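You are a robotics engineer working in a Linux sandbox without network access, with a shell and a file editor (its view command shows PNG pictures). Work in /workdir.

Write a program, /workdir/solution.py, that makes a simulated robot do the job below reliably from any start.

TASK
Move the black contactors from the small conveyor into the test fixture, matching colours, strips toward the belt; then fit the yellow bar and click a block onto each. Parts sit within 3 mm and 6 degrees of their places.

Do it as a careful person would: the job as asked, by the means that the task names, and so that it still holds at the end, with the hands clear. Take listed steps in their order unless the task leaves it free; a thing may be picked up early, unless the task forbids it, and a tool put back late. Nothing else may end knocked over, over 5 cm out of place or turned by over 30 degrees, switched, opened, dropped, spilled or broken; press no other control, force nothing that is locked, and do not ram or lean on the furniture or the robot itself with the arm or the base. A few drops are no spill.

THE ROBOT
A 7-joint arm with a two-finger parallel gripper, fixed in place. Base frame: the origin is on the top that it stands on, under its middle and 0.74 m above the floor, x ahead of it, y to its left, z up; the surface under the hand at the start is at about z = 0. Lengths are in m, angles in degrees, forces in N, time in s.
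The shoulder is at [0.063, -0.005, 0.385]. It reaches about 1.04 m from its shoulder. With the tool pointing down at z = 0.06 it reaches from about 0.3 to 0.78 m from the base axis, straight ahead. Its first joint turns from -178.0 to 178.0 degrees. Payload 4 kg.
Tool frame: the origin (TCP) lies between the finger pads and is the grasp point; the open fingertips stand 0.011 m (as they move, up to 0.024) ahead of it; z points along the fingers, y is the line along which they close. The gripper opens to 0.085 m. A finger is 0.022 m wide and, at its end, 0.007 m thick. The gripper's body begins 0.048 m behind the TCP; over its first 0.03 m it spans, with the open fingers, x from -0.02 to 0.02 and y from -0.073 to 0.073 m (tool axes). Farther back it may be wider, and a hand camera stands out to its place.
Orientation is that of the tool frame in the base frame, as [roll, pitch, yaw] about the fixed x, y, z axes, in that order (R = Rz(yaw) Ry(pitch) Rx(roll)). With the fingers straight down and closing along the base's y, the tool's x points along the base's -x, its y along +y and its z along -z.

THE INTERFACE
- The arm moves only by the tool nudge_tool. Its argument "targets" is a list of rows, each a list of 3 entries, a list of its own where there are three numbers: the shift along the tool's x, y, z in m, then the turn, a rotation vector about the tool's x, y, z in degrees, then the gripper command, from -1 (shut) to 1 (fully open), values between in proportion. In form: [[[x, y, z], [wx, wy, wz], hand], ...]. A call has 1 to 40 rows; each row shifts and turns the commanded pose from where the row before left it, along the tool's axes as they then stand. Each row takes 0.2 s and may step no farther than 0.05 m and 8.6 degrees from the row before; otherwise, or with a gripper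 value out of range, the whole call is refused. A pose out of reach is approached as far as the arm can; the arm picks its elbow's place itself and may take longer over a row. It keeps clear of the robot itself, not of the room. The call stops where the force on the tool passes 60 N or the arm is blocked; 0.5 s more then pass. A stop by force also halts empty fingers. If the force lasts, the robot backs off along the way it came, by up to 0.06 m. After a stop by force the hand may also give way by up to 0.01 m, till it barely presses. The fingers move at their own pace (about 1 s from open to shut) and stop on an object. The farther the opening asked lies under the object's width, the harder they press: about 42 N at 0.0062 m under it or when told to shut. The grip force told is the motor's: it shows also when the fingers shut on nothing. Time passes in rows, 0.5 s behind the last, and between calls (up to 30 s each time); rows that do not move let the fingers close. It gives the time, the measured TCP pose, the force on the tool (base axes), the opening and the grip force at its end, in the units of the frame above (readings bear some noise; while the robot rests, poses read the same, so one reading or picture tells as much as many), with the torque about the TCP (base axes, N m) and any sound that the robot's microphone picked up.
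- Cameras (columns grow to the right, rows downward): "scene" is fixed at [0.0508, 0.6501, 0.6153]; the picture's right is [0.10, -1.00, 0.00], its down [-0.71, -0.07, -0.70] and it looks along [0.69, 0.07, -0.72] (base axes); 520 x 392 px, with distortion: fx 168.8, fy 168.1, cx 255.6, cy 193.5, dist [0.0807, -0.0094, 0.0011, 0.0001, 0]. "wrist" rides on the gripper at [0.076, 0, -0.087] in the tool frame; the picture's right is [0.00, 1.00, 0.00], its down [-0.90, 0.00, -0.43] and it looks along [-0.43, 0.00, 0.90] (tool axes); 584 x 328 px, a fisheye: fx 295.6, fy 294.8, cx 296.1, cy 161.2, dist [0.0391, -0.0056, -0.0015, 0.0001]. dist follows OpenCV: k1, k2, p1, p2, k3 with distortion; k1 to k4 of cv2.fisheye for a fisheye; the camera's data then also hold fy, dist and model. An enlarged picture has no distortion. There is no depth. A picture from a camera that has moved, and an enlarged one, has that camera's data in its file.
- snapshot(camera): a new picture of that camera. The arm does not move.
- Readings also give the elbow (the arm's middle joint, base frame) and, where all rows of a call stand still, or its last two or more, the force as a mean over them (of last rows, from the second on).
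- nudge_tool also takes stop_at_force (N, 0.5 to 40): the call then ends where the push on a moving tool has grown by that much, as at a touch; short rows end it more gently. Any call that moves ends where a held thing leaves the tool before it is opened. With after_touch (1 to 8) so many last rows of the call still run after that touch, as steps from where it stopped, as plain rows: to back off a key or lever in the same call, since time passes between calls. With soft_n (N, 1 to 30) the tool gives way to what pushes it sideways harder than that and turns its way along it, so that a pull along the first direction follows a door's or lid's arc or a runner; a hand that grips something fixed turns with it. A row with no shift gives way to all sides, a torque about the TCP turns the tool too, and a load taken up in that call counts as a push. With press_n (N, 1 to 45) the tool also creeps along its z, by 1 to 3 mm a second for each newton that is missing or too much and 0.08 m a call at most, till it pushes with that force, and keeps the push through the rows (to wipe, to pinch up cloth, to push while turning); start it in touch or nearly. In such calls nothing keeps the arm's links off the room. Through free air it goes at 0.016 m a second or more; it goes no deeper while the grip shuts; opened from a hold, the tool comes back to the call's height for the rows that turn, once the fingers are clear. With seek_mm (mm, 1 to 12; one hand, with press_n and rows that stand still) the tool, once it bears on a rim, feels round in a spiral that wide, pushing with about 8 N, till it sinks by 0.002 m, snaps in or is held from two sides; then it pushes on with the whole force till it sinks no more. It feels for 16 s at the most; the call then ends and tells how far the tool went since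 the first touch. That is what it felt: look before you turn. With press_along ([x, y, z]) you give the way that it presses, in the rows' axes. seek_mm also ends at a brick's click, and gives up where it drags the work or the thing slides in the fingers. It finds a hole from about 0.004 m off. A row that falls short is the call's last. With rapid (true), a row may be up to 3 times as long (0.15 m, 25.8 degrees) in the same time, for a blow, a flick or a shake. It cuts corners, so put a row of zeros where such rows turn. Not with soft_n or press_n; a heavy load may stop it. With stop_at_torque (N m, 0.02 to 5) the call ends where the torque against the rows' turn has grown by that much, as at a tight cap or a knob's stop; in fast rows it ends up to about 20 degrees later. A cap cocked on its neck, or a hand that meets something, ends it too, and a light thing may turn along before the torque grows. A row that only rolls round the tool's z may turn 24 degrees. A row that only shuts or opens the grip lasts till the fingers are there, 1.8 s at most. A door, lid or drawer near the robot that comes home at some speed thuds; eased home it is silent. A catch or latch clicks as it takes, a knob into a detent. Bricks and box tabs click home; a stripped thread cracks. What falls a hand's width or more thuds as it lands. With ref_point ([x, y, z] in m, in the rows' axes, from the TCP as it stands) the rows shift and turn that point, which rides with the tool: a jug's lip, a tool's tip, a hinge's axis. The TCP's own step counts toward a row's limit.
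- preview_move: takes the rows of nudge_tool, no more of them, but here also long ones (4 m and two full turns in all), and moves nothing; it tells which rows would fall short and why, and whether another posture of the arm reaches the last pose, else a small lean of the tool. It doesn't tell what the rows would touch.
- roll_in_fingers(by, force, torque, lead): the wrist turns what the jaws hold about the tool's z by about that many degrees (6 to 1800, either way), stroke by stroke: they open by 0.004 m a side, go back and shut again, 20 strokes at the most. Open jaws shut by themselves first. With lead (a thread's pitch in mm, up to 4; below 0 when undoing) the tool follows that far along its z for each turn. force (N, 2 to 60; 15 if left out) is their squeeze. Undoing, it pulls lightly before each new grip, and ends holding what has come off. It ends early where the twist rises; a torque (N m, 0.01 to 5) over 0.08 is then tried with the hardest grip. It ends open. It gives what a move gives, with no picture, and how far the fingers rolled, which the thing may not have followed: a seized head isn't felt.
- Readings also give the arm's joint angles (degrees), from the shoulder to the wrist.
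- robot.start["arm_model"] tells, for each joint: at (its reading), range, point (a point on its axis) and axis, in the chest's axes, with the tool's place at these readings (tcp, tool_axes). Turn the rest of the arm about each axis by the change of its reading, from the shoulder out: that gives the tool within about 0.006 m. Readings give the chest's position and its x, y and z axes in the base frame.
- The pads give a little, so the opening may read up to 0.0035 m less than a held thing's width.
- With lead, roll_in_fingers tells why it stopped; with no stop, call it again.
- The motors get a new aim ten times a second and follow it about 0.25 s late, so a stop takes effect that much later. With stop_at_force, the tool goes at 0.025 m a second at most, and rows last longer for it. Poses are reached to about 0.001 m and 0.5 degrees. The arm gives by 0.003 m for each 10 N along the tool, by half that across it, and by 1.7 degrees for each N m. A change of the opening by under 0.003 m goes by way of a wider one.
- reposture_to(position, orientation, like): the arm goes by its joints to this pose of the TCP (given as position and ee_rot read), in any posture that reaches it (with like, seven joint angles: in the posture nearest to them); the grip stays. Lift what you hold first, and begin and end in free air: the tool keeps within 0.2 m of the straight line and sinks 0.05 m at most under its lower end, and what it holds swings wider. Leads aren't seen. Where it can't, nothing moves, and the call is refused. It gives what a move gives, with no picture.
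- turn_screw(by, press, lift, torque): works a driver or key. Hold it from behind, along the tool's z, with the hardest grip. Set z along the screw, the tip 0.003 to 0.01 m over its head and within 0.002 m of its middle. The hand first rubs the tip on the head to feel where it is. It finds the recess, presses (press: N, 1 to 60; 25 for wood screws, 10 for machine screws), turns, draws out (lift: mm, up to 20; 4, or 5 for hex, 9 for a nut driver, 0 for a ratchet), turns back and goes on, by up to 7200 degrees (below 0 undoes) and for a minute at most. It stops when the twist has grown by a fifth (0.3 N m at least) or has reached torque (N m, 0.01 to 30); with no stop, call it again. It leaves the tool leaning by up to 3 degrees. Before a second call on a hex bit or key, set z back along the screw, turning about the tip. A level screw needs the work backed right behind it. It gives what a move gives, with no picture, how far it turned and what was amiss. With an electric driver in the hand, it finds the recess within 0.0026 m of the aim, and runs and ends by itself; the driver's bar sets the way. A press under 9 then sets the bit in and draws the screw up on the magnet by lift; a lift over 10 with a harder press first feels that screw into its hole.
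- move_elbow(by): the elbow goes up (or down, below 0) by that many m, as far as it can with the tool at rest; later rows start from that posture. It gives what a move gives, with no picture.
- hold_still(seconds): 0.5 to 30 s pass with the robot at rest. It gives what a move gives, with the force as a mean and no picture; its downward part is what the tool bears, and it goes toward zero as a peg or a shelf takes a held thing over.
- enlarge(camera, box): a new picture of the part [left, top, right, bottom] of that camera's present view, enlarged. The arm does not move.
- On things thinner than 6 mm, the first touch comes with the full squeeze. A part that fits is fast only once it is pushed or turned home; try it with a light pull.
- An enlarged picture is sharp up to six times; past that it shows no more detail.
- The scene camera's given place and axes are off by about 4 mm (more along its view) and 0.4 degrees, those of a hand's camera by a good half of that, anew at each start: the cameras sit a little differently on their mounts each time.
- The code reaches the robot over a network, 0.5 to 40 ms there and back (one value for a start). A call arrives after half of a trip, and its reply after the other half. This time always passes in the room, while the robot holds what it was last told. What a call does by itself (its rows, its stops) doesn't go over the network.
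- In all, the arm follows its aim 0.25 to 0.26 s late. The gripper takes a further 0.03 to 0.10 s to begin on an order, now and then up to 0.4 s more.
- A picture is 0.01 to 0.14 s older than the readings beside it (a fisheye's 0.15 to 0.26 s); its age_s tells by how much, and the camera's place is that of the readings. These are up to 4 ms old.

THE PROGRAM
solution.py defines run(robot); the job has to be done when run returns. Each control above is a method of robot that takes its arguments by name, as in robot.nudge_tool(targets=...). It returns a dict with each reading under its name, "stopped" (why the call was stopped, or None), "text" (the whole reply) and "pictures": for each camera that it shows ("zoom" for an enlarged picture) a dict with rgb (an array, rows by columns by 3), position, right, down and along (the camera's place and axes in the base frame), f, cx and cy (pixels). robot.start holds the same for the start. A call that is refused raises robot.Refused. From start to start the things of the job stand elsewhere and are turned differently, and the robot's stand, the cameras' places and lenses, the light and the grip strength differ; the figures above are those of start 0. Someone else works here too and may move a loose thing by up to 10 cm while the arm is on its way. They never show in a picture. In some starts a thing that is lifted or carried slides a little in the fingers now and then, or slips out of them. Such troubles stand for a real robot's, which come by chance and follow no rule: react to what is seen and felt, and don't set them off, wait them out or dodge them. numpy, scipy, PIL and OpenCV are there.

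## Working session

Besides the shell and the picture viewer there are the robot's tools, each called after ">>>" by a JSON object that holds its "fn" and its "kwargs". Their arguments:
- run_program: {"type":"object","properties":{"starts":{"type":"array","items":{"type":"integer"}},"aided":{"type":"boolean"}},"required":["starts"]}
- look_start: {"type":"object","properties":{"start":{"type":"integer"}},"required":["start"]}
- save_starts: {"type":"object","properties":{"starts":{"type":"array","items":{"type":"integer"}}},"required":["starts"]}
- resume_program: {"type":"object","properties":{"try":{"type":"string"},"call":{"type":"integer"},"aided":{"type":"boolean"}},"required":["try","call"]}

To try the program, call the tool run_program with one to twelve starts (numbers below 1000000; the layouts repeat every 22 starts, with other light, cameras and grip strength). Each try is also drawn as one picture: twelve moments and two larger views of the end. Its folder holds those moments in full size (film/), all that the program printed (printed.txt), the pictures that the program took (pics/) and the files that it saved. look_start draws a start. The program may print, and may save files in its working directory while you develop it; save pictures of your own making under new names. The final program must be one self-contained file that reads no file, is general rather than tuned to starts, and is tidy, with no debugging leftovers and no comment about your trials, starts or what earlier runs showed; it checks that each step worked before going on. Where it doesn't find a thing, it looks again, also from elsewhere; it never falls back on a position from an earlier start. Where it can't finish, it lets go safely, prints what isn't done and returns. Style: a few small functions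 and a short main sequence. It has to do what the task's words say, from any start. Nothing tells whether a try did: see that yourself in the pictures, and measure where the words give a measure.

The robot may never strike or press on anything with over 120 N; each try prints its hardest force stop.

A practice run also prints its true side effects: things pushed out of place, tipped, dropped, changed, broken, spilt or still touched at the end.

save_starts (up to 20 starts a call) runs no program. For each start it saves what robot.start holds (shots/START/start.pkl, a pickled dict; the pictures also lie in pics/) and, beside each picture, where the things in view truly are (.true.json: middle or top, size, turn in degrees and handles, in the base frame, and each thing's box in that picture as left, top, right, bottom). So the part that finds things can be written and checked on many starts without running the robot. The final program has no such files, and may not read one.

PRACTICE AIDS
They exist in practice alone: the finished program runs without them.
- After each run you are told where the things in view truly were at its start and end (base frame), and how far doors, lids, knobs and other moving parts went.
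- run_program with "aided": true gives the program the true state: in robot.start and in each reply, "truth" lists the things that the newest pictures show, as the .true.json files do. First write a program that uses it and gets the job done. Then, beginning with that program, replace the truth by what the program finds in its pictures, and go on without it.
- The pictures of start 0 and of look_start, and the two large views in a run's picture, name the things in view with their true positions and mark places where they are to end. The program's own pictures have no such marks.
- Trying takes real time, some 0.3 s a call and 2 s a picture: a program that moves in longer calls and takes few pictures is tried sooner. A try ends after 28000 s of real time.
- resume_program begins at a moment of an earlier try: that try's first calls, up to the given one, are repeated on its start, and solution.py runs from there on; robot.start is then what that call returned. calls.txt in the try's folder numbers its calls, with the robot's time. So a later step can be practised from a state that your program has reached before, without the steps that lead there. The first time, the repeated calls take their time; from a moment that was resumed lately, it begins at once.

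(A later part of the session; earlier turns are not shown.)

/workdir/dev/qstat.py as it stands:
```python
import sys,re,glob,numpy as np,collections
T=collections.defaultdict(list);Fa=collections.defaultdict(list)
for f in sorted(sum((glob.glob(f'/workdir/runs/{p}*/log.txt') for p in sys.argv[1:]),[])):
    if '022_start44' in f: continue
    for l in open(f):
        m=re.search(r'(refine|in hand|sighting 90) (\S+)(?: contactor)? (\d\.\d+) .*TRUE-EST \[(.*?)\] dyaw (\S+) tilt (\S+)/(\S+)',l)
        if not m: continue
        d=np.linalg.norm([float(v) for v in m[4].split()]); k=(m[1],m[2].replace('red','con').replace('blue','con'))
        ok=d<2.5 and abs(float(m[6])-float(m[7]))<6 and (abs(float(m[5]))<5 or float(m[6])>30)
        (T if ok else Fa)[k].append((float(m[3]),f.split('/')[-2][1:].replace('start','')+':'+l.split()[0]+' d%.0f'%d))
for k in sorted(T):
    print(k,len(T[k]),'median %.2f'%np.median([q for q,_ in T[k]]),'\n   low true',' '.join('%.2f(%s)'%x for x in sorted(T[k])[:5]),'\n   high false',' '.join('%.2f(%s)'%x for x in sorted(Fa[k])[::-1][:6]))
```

>>> {"fn": "run_program", "kwargs": {"starts": [103,104,106,107,112,113,115,117,119,122,123,124], "aided": true}}

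```text
start 103: the program ran to its end; ended at 501 s after 234 calls; force stops 0; side effects: none; picture: runs/032_start103/film.png
truly, at the start (base frame, m): low volt contactor middle [0.538, -0.056, 0.091], turned -134.0 degrees; mini contactor middle [0.604, 0.01, 0.091], turned -138.0 degrees; low volt contactor middle [0.661, 0.063, 0.091], turned 50.0 degrees; mini contactor middle [0.714, 0.121, 0.091], turned -135.0 degrees; mini contactor middle [0.764, 0.172, 0.091], turned 45.0 degrees; clamping bar middle [0.487, 0.276, 0.013], turned -127.0 degrees; auxiliary block middle [0.28, 0.076, 0.012], turned -135.0 degrees; auxiliary block middle [0.248, 0.107, 0.012], turned -129.0 degrees; auxiliary block middle [0.356, 0.055, 0.012], turned -30.0 degrees; auxiliary block middle [0.384, -0.012, 0.012], turned -102.0 degrees; auxiliary block middle [0.476, -0.17, 0.012], turned -175.0 degrees
truly, at the end (base frame, m): low volt contactor middle [0.486, 0.076, 0.041], turned -135.0 degrees; mini contactor middle [0.536, 0.126, 0.041], turned -135.0 degrees; low volt contactor middle [0.636, 0.225, 0.041], turned -135.0 degrees; mini contactor middle [0.685, 0.274, 0.041], turned -135.0 degrees; mini contactor middle [0.586, 0.175, 0.041], turned -135.0 degrees; clamping bar middle [0.57, 0.19, 0.067], turned -135.0 degrees; auxiliary block middle [0.536, 0.126, 0.079], turned 45.0 degrees; auxiliary block middle [0.486, 0.076, 0.079], turned -135.0 degrees; auxiliary block middle [0.586, 0.175, 0.079], turned -135.0 degrees; auxiliary block middle [0.636, 0.225, 0.079], turned -135.0 degrees; auxiliary block middle [0.685, 0.274, 0.079], turned 45.0 degrees; leaflet middle [0.784, -0.045, 0.243], turned -135.0 degrees
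Done: loading the contactors.
Done: fitting the bar.
Done: clicking on the blocks.
Done: the final check.

start 104: the program ran to its end; ended at 595 s after 254 calls; force stops 0; side effects: none; picture: runs/032_start104/film.png
truly, at the start (base frame, m): low volt contactor middle [0.42, 0.341, 0.091], turned -89.0 degrees; mini contactor middle [0.422, 0.412, 0.091], turned -91.0 degrees; low volt contactor middle [0.421, 0.514, 0.091], turned 90.0 degrees; mini contactor middle [0.419, 0.606, 0.091], turned -90.0 degrees; mini contactor middle [0.42, 0.669, 0.091], turned 89.0 degrees; clamping bar middle [0.15, 0.568, 0.013], turned -92.0 degrees; auxiliary block middle [0.118, 0.289, 0.012], turned -63.0 degrees; auxiliary block middle [0.217, 0.161, 0.012], turned -103.0 degrees; auxiliary block middle [0.188, 0.248, 0.012], turned -27.0 degrees; auxiliary block middle [0.262, 0.269, 0.012], turned -92.0 degrees; auxiliary block middle [0.374, 0.228, 0.012], turned -67.0 degrees; leaflet middle [0.585, 0.523, 0.243], turned -90.0 degrees
truly, at the end (base frame, m): low volt contactor middle [0.289, 0.398, 0.041], turned -90.0 degrees; mini contactor middle [0.29, 0.468, 0.041], turned -90.0 degrees; low volt contactor middle [0.29, 0.609, 0.041], turned -90.0 degrees; mini contactor middle [0.29, 0.678, 0.041], turned -90.0 degrees; mini contactor middle [0.29, 0.538, 0.041], turned -90.0 degrees; clamping bar middle [0.268, 0.539, 0.067], turned -90.0 degrees; auxiliary block middle [0.29, 0.538, 0.079], turned -90.0 degrees; auxiliary block middle [0.29, 0.468, 0.079], turned -90.0 degrees; auxiliary block middle [0.289, 0.398, 0.079], turned -90.0 degrees; auxiliary block middle [0.29, 0.678, 0.079], turned -90.0 degrees; auxiliary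 block middle [0.29, 0.609, 0.079], turned -90.0 degrees; leaflet middle [0.585, 0.523, 0.243], turned -90.0 degrees
Done: loading the contactors.
Done: fitting the bar.
Trying again: a part slipped out of the fingers.
Done: clicking on the blocks.
Done: the final check.

start 106: the program ran to its end; ended at 904 s after 314 calls; force stops 0; side effects: none; picture: runs/032_start106/film.png
truly, at the start (base frame, m): low volt contactor middle [0.538, -0.056, 0.091], turned -134.0 degrees; mini contactor middle [0.597, 0.006, 0.091], turned -138.0 degrees; low volt contactor middle [0.651, 0.056, 0.091], turned 50.0 degrees; mini contactor middle [0.713, 0.119, 0.091], turned -136.0 degrees; mini contactor middle [0.77, 0.176, 0.091], turned 44.0 degrees; clamping bar middle [0.496, 0.248, 0.013], turned -136.0 degrees; auxiliary block middle [0.275, 0.091, 0.012], turned -120.0 degrees; auxiliary block middle [0.264, -0.027, 0.012], turned -150.0 degrees; auxiliary block middle [0.438, -0.025, 0.012], turned -22.0 degrees; auxiliary block middle [0.238, 0.037, 0.012], turned -150.0 degrees; auxiliary block middle [0.386, -0.076, 0.012], turned -125.0 degrees; leaflet middle [0.784, -0.045, 0.243], turned -135.0 degrees
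truly, at the end (base frame, m): low volt contactor middle [0.486, 0.076, 0.041], turned -135.0 degrees; mini contactor middle [0.536, 0.125, 0.041], turned -135.0 degrees; low volt contactor middle [0.635, 0.225, 0.041], turned -135.0 degrees; mini contactor middle [0.684, 0.274, 0.041], turned -135.0 degrees; mini contactor middle [0.586, 0.175, 0.041], turned -135.0 degrees; clamping bar middle [0.57, 0.19, 0.067], turned -135.0 degrees; auxiliary block middle [0.684, 0.274, 0.079], turned 45.0 degrees; auxiliary block middle [0.486, 0.076, 0.079], turned 45.0 degrees; auxiliary block middle [0.635, 0.225, 0.079], turned 45.0 degrees; auxiliary block middle [0.536, 0.125, 0.079], turned -135.0 degrees; auxiliary block middle [0.586, 0.175, 0.079], turned 45.0 degrees; leaflet middle [0.784, -0.045, 0.243], turned -135.0 degrees
Trying again: a part slipped out of the fingers.
Done: loading the contactors.
Done: fitting the bar.
Done: clicking on the blocks.
Done: the final check.

start 107: the program ran to its end; ended at 489 s after 229 calls; force stops 0; side effects: none; picture: runs/032_start107/film.png
truly, at the start (base frame, m): low volt contactor middle [0.538, -0.056, 0.091], turned -134.0 degrees; mini contactor middle [0.596, 0.002, 0.091], turned -137.0 degrees; low volt contactor middle [0.667, 0.078, 0.091], turned 43.0 degrees; mini contactor middle [0.717, 0.122, 0.091], turned -135.0 degrees; mini contactor middle [0.766, 0.178, 0.091], turned 45.0 degrees; clamping bar middle [0.468, 0.273, 0.013], turned -124.0 degrees; auxiliary block middle [0.32, 0.066, 0.012], turned -149.0 degrees; auxiliary block middle [0.265, 0.139, 0.012], turned -180.0 degrees; auxiliary block middle [0.438, -0.044, 0.012], turned -33.0 degrees; auxiliary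 block middle [0.345, -0.046, 0.012], turned -155.0 degrees; auxiliary block middle [0.402, -0.122, 0.012], turned -169.0 degrees; leaflet middle [0.784, -0.045, 0.243], turned -135.0 degrees
truly, at the end (base frame, m): low volt contactor middle [0.487, 0.076, 0.041], turned -135.0 degrees; mini contactor middle [0.536, 0.126, 0.041], turned -135.0 degrees; low volt contactor middle [0.635, 0.225, 0.041], turned -135.0 degrees; mini contactor middle [0.685, 0.274, 0.041], turned -135.0 degrees; mini contactor middle [0.585, 0.175, 0.041], turned -135.0 degrees; clamping bar middle [0.57, 0.191, 0.067], turned -135.0 degrees; auxiliary block middle [0.536, 0.126, 0.079], turned 45.0 degrees; auxiliary block middle [0.487, 0.076, 0.079], turned -135.0 degrees; auxiliary block middle [0.635, 0.225, 0.079], turned 45.0 degrees; auxiliary block middle [0.585, 0.175, 0.079], turned -135.0 degrees; auxiliary block middle [0.685, 0.274, 0.079], turned -135.0 degrees; leaflet middle [0.784, -0.045, 0.243], turned -135.0 degrees
Done: loading the contactors.
Done: fitting the bar.
Done: clicking on the blocks.
Done: the final check.

start 112: the program ran to its end; ended at 490 s after 228 calls; force stops 0; side effects: none; picture: runs/032_start112/film.png
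truly, at the start (base frame, m): low volt contactor middle [0.538, -0.056, 0.091], turned -134.0 degrees; mini contactor middle [0.593, -0.002, 0.091], turned -129.0 degrees; low volt contactor middle [0.649, 0.056, 0.091], turned 39.0 degrees; mini contactor middle [0.712, 0.118, 0.091], turned -134.0 degrees; mini contactor middle [0.772, 0.18, 0.091], turned 47.0 degrees; clamping bar middle [0.499, 0.236, 0.013], turned -135.0 degrees; auxiliary block middle [0.332, 0.143, 0.012], turned -122.0 degrees; auxiliary block middle [0.224, 0.038, 0.012], turned -125.0 degrees; auxiliary block middle [0.402, -0.03, 0.012], turned -76.0 degrees; auxiliary block middle [0.369, 0.03, 0.012], turned -132.0 degrees; auxiliary block middle [0.344, -0.11, 0.012], turned -133.0 degrees; leaflet middle [0.788, -0.037, 0.243], turned -134.0 degrees
truly, at the end (base frame, m): low volt contactor middle [0.635, 0.225, 0.041], turned -135.0 degrees; mini contactor middle [0.536, 0.126, 0.041], turned -135.0 degrees; low volt contactor middle [0.486, 0.076, 0.041], turned -135.0 degrees; mini contactor middle [0.685, 0.274, 0.041], turned -135.0 degrees; mini contactor middle [0.585, 0.175, 0.041], turned -134.0 degrees; clamping bar middle [0.57, 0.191, 0.067], turned -135.0 degrees; auxiliary block middle [0.585, 0.175, 0.079], turned 45.0 degrees; auxiliary block middle [0.536, 0.126, 0.079], turned 45.0 degrees; auxiliary block middle [0.635, 0.225, 0.079], turned -135.0 degrees; auxiliary block middle [0.486, 0.076, 0.079], turned -135.0 degrees; auxiliary block middle [0.685, 0.274, 0.079], turned -135.0 degrees; leaflet middle [0.788, -0.037, 0.243], turned -134.0 degrees
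Done: loading the contactors.
Done: fitting the bar.
Done: clicking on the blocks.
Done: the final check.

start 113: the program ran to its end; ended at 561 s after 251 calls; force stops 0; side effects: none; picture: runs/032_start113/film.png
truly, at the start (base frame, m): low volt contactor middle [0.42, 0.341, 0.091], turned -89.0 degrees; mini contactor middle [0.42, 0.423, 0.091], turned -91.0 degrees; low volt contactor middle [0.42, 0.505, 0.091], turned 91.0 degrees; mini contactor middle [0.42, 0.578, 0.091], turned -89.0 degrees; mini contactor middle [0.42, 0.669, 0.091], turned 89.0 degrees; clamping bar middle [0.153, 0.594, 0.013], turned -89.0 degrees; auxiliary block middle [0.142, 0.33, 0.012], turned -80.0 degrees; auxiliary block middle [0.167, 0.217, 0.012], turned -129.0 degrees; auxiliary block middle [0.342, 0.281, 0.012], turned -10.0 degrees; auxiliary block middle [0.413, 0.224, 0.012], turned -97.0 degrees; auxiliary block middle [0.24, 0.267, 0.012], turned -68.0 degrees; leaflet middle [0.585, 0.523, 0.243], turned -90.0 degrees
truly, at the end (base frame, m): low volt contactor middle [0.29, 0.398, 0.041], turned -90.0 degrees; mini contactor middle [0.29, 0.468, 0.041], turned -90.0 degrees; low volt contactor middle [0.29, 0.609, 0.041], turned -90.0 degrees; mini contactor middle [0.29, 0.678, 0.041], turned -90.0 degrees; mini contactor middle [0.289, 0.538, 0.041], turned -90.0 degrees; clamping bar middle [0.268, 0.538, 0.067], turned -90.0 degrees; auxiliary block middle [0.289, 0.538, 0.079], turned -90.0 degrees; auxiliary block middle [0.29, 0.398, 0.079], turned -90.0 degrees; auxiliary block middle [0.29, 0.678, 0.079], turned 90.0 degrees; auxiliary block middle [0.29, 0.609, 0.079], turned -90.0 degrees; auxiliary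 block middle [0.29, 0.468, 0.079], turned -90.0 degrees; leaflet middle [0.585, 0.523, 0.243], turned -90.0 degrees
Done: loading the contactors.
Done: fitting the bar.
Done: clicking on the blocks.
Done: the final check.

start 115: the program ran to its end; ended at 511 s after 235 calls; force stops 0; side effects: none; picture: runs/032_start115/film.png
truly, at the start (base frame, m): low volt contactor middle [0.421, 0.336, 0.091], turned -82.0 degrees; mini contactor middle [0.421, 0.423, 0.091], turned -88.0 degrees; low volt contactor middle [0.42, 0.505, 0.091], turned 91.0 degrees; mini contactor middle [0.416, 0.57, 0.091], turned -90.0 degrees; mini contactor middle [0.417, 0.701, 0.091], turned 93.0 degrees; clamping bar middle [0.149, 0.537, 0.013], turned -85.0 degrees; auxiliary block middle [0.185, 0.285, 0.012], turned -74.0 degrees; auxiliary block middle [0.211, 0.224, 0.012], turned -117.0 degrees; auxiliary block middle [0.291, 0.276, 0.012], turned -39.0 degrees; auxiliary block middle [0.364, 0.262, 0.012], turned -88.0 degrees; auxiliary block middle [0.446, 0.196, 0.012], turned -80.0 degrees; leaflet middle [0.584, 0.534, 0.243], turned -90.0 degrees
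truly, at the end (base frame, m): low volt contactor middle [0.29, 0.398, 0.041], turned -90.0 degrees; mini contactor middle [0.29, 0.678, 0.041], turned -89.0 degrees; low volt contactor middle [0.29, 0.608, 0.041], turned -90.0 degrees; mini contactor middle [0.29, 0.468, 0.041], turned -90.0 degrees; mini contactor middle [0.29, 0.538, 0.041], turned -90.0 degrees; clamping bar middle [0.268, 0.538, 0.067], turned -90.0 degrees; auxiliary block middle [0.29, 0.678, 0.079], turned -90.0 degrees; auxiliary block middle [0.29, 0.398, 0.079], turned 90.0 degrees; auxiliary block middle [0.29, 0.468, 0.079], turned -90.0 degrees; auxiliary block middle [0.29, 0.538, 0.079], turned 90.0 degrees; auxiliary block middle [0.29, 0.608, 0.079], turned -90.0 degrees; leaflet middle [0.584, 0.534, 0.243], turned -90.0 degrees
Done: loading the contactors.
Done: fitting the bar.
Done: clicking on the blocks.
Done: the final check.

start 117: the program ran to its end; ended at 488 s after 230 calls; force stops 0; side effects: none; picture: runs/032_start117/film.png
truly, at the start (base frame, m): low volt contactor middle [0.42, 0.341, 0.091], turned -89.0 degrees; mini contactor middle [0.42, 0.407, 0.091], turned -82.0 degrees; low volt contactor middle [0.416, 0.503, 0.091], turned 90.0 degrees; mini contactor middle [0.416, 0.606, 0.091], turned -89.0 degrees; mini contactor middle [0.421, 0.685, 0.091], turned 82.0 degrees; clamping bar middle [0.169, 0.577, 0.013], turned -92.0 degrees; auxiliary block middle [0.161, 0.327, 0.012], turned -54.0 degrees; auxiliary block middle [0.101, 0.311, 0.012], turned -104.0 degrees; auxiliary block middle [0.22, 0.252, 0.012], turned -25.0 degrees; auxiliary block middle [0.225, 0.191, 0.012], turned -108.0 degrees; auxiliary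 block middle [0.387, 0.222, 0.012], turned -100.0 degrees; leaflet middle [0.587, 0.519, 0.243], turned -91.0 degrees; contact carrier middle [0.365, -0.082, 0.017], turned -88.0 degrees
truly, at the end (base frame, m): low volt contactor middle [0.29, 0.398, 0.041], turned -90.0 degrees; mini contactor middle [0.29, 0.539, 0.041], turned -90.0 degrees; low volt contactor middle [0.289, 0.608, 0.041], turned -90.0 degrees; mini contactor middle [0.289, 0.678, 0.041], turned -90.0 degrees; mini contactor middle [0.289, 0.468, 0.041], turned -90.0 degrees; clamping bar middle [0.268, 0.538, 0.067], turned -90.0 degrees; auxiliary block middle [0.29, 0.398, 0.079], turned -90.0 degrees; auxiliary block middle [0.29, 0.539, 0.079], turned -90.0 degrees; auxiliary block middle [0.289, 0.468, 0.079], turned 90.0 degrees; auxiliary block middle [0.289, 0.608, 0.079], turned 90.0 degrees; auxiliary block middle [0.289, 0.678, 0.079], turned -90.0 degrees; leaflet middle [0.587, 0.519, 0.243], turned -91.0 degrees
Done: loading the contactors.
Done: fitting the bar.
Done: clicking on the blocks.
Done: the final check.

start 119: the program ran to its end; ended at 462 s after 227 calls; force stops 0; side effects: none; picture: runs/032_start119/film.png
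truly, at the start (base frame, m): low volt contactor middle [0.423, 0.347, 0.091], turned -89.0 degrees; mini contactor middle [0.416, 0.413, 0.091], turned -91.0 degrees; low volt contactor middle [0.421, 0.522, 0.091], turned 89.0 degrees; mini contactor middle [0.42, 0.587, 0.091], turned -89.0 degrees; mini contactor middle [0.416, 0.659, 0.091], turned 92.0 degrees; clamping bar middle [0.138, 0.532, 0.013], turned -84.0 degrees; auxiliary block middle [0.157, 0.279, 0.012], turned -79.0 degrees; auxiliary block middle [0.232, 0.158, 0.012], turned -74.0 degrees; auxiliary block middle [0.241, 0.266, 0.012], turned -30.0 degrees; auxiliary block middle [0.337, 0.292, 0.012], turned -70.0 degrees
truly, at the end (base frame, m): low volt contactor middle [0.29, 0.398, 0.041], turned -90.0 degrees; mini contactor middle [0.29, 0.468, 0.041], turned -90.0 degrees; low volt contactor middle [0.29, 0.608, 0.041], turned -90.0 degrees; mini contactor middle [0.289, 0.678, 0.041], turned -90.0 degrees; mini contactor middle [0.29, 0.538, 0.041], turned -90.0 degrees; clamping bar middle [0.268, 0.538, 0.067], turned -90.0 degrees; auxiliary block middle [0.29, 0.538, 0.079], turned -90.0 degrees; auxiliary block middle [0.29, 0.468, 0.079], turned 90.0 degrees; auxiliary block middle [0.289, 0.678, 0.079], turned -90.0 degrees; auxiliary block middle [0.29, 0.398, 0.079], turned -90.0 degrees; auxiliary block middle [0.29, 0.608, 0.079], turned -91.0 degrees; leaflet middle [0.582, 0.521, 0.243], turned -91.0 degrees
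Done: loading the contactors.
Done: fitting the bar.
Done: clicking on the blocks.
Done: the final check.

start 122: the program ran to its end; ended at 467 s after 228 calls; force stops 0; side effects: none; picture: runs/032_start122/film.png
truly, at the start (base frame, m): low volt contactor middle [0.42, 0.341, 0.091], turned -89.0 degrees; mini contactor middle [0.419, 0.433, 0.091], turned -83.0 degrees; low volt contactor middle [0.42, 0.505, 0.091], turned 91.0 degrees; mini contactor middle [0.42, 0.587, 0.091], turned -89.0 degrees; mini contactor middle [0.416, 0.68, 0.091], turned 92.0 degrees; clamping bar middle [0.141, 0.568, 0.013], turned -105.0 degrees; auxiliary block middle [0.134, 0.311, 0.012], turned -76.0 degrees; auxiliary block middle [0.171, 0.248, 0.012], turned -110.0 degrees; auxiliary block middle [0.202, 0.307, 0.012], turned -35.0 degrees; auxiliary block middle [0.359, 0.272, 0.012], turned -83.0 degrees; auxiliary block middle [0.301, 0.288, 0.012], turned -100.0 degrees; leaflet middle [0.585, 0.523, 0.243], turned -90.0 degrees
truly, at the end (base frame, m): low volt contactor middle [0.29, 0.398, 0.041], turned -90.0 degrees; mini contactor middle [0.29, 0.468, 0.041], turned -90.0 degrees; low volt contactor middle [0.29, 0.609, 0.041], turned -90.0 degrees; mini contactor middle [0.29, 0.678, 0.041], turned -90.0 degrees; mini contactor middle [0.29, 0.538, 0.041], turned -90.0 degrees; clamping bar middle [0.268, 0.539, 0.067], turned -90.0 degrees; auxiliary block middle [0.29, 0.468, 0.079], turned -90.0 degrees; auxiliary block middle [0.29, 0.398, 0.079], turned -90.0 degrees; auxiliary block middle [0.29, 0.678, 0.079], turned 90.0 degrees; auxiliary block middle [0.29, 0.609, 0.079], turned -90.0 degrees; auxiliary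 block middle [0.29, 0.538, 0.079], turned -90.0 degrees; leaflet middle [0.585, 0.523, 0.243], turned -90.0 degrees
Done: loading the contactors.
Done: fitting the bar.
Done: clicking on the blocks.
Done: the final check.

start 123: the program ran to its end; ended at 508 s after 232 calls; force stops 0; side effects: none; picture: runs/032_start123/film.png
truly, at the start (base frame, m): low volt contactor middle [0.42, 0.341, 0.091], turned -89.0 degrees; mini contactor middle [0.419, 0.413, 0.091], turned -81.0 degrees; low volt contactor middle [0.418, 0.523, 0.091], turned 86.0 degrees; mini contactor middle [0.423, 0.589, 0.091], turned -87.0 degrees; mini contactor middle [0.421, 0.72, 0.091], turned 99.0 degrees; clamping bar middle [0.16, 0.587, 0.013], turned -92.0 degrees; auxiliary block middle [0.163, 0.281, 0.012], turned -109.0 degrees; auxiliary block middle [0.146, 0.202, 0.012], turned -61.0 degrees; auxiliary block middle [0.193, 0.348, 0.012], turned 16.0 degrees; auxiliary block middle [0.285, 0.266, 0.012], turned -126.0 degrees; auxiliary block middle [0.402, 0.242, 0.012], turned -112.0 degrees; leaflet middle [0.586, 0.523, 0.243], turned -90.0 degrees
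truly, at the end (base frame, m): low volt contactor middle [0.29, 0.398, 0.041], turned -90.0 degrees; mini contactor middle [0.29, 0.678, 0.041], turned -90.0 degrees; low volt contactor middle [0.29, 0.608, 0.041], turned -90.0 degrees; mini contactor middle [0.29, 0.538, 0.041], turned -90.0 degrees; mini contactor middle [0.29, 0.468, 0.041], turned -90.0 degrees; clamping bar middle [0.268, 0.538, 0.067], turned -90.0 degrees; auxiliary block middle [0.29, 0.398, 0.079], turned 90.0 degrees; auxiliary block middle [0.29, 0.608, 0.079], turned 90.0 degrees; auxiliary block middle [0.29, 0.468, 0.079], turned 90.0 degrees; auxiliary block middle [0.29, 0.538, 0.079], turned -90.0 degrees; auxiliary block middle [0.29, 0.678, 0.079], turned -90.0 degrees; leaflet middle [0.586, 0.523, 0.243], turned -90.0 degrees
Done: loading the contactors.
Done: fitting the bar.
Done: clicking on the blocks.
Done: the final check.

start 124: the program ran to its end; ended at 467 s after 226 calls; force stops 0; side effects: none; picture: runs/032_start124/film.png
truly, at the start (base frame, m): low volt contactor middle [0.341, -0.42, 0.091], turned -179.0 degrees; mini contactor middle [0.424, -0.418, 0.091], turned 175.0 degrees; low volt contactor middle [0.506, -0.419, 0.091], turned -4.0 degrees; mini contactor middle [0.587, -0.42, 0.091], turned -179.0 degrees; mini contactor middle [0.66, -0.421, 0.091], turned 1.0 degrees; clamping bar middle [0.548, -0.161, 0.013], turned 175.0 degrees; auxiliary block middle [0.377, -0.09, 0.012], turned -171.0 degrees; auxiliary block middle [0.309, -0.131, 0.012], turned 161.0 degrees; auxiliary block middle [0.26, -0.26, 0.012], turned -95.0 degrees; auxiliary block middle [0.276, -0.205, 0.012], turned 169.0 degrees; auxiliary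 block middle [0.295, -0.343, 0.012], turned -160.0 degrees; leaflet middle [0.518, -0.587, 0.243], turned 180.0 degrees
truly, at the end (base frame, m): low volt contactor middle [0.608, -0.29, 0.041], turned 180.0 degrees; mini contactor middle [0.468, -0.29, 0.041], turned -180.0 degrees; low volt contactor middle [0.398, -0.29, 0.041], turned 180.0 degrees; mini contactor middle [0.678, -0.29, 0.041], turned -180.0 degrees; mini contactor middle [0.538, -0.29, 0.041], turned -180.0 degrees; clamping bar middle [0.539, -0.268, 0.067], turned 180.0 degrees; auxiliary block middle [0.538, -0.29, 0.079], turned -1.0 degrees; auxiliary block middle [0.468, -0.29, 0.079], turned -180.0 degrees; auxiliary block middle [0.608, -0.29, 0.079], turned 180.0 degrees; auxiliary block middle [0.398, -0.29, 0.079], turned 180.0 degrees; auxiliary block middle [0.678, -0.29, 0.079], turned -180.0 degrees; leaflet middle [0.518, -0.587, 0.243], turned 180.0 degrees
Done: loading the contactors.
Done: fitting the bar.
Done: clicking on the blocks.
Done: the final check.
```

```bash
cd /workdir && cat dev/tidy.sh && bash dev/tidy.sh && python3 -m py_compile solution.py && wc -l solution.py && grep -n "log(\|_P_DROP\|truth\|open(\|pickle\|imwrite" solution.py; python3 dev/qstat.py 032 | tail -30
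```

```text
#!/bin/bash
# final build: no harness, no logging
cd /workdir; python3 - <<'Q'
import glob,re
s='\n'.join(open(f).read() for f in sorted(glob.glob('dev/src/[a-y]_*.py')))
s=s.replace("    for quality, part in matches[:2]:\n        log(","    log(")
s=''.join(l for l in s.splitlines(True) if not l.lstrip().startswith('log('))
s=re.sub(r'\n+(# -{20,})',r'\n\n\n\1',s)
assert 'log(' not in s.replace('np.log(','')
open('solution.py','w').write(s)
Q
python3 -m py_compile solution.py && wc -l solution.py; python3 -m pyflakes solution.py 2>/dev/null
1274 solution.py
('in hand', 'bar') 11 median 0.77 
   low true 0.76(32_104:c140 d0) 0.76(32_107:c135 d2) 0.77(32_113:c153 d2) 0.77(32_122:c134 d1) 0.77(32_123:c136 d0) 
   high false 0.77(32_112:c133 d5)
('in hand', 'block') 60 median 0.77 
   low true 0.70(32_115:c159 d1) 0.71(32_113:c201 d1) 0.71(32_122:c177 d1) 0.72(32_104:c217 d1) 0.73(32_103:c183 d1) 
   high false 
('in hand', 'con') 60 median 0.81 
   low true 0.77(32_103:c66 d1) 0.77(32_103:c95 d0) 0.78(32_104:c67 d1) 0.78(32_107:c91 d1) 0.78(32_119:c63 d1) 
   high false 
('refine', 'bar') 59 median 0.80 
   low true 0.71(32_124:c142 d0) 0.72(32_107:c145 d1) 0.73(32_117:c146 d1) 0.74(32_103:c149 d1) 0.74(32_119:c27 d1) 
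   high false 0.80(32_107:c129 d4)
('refine', 'block') 183 median 0.73 
   low true 0.54(32_117:c31 d1) 0.55(32_119:c36 d1) 0.55(32_122:c31 d1) 0.57(32_113:c30 d1) 0.58(32_117:c30 d0) 
   high false 0.35(32_113:c54 d100)
('refine', 'con') 246 median 0.80 
   low true 0.70(32_107:c17 d1) 0.70(32_113:c17 d0) 0.70(32_115:c61 d1) 0.70(32_123:c17 d1) 0.71(32_103:c17 d1) 
   high false 
('sighting 90', 'block') 2 median 0.64 
   low true 0.64(32_104:c209 d0) 0.64(32_104:c209 d1) 
   high false 
('sighting 90', 'con') 2 median 0.72 
   low true 0.71(32_106:c105 d1) 0.73(32_106:c105 d1) 
   high false 0.58(32_106:c87 d86) 0.36(32_106:c87 d74) 0.34(32_106:c93 d74) 0.33(32_106:c93 d68)
```

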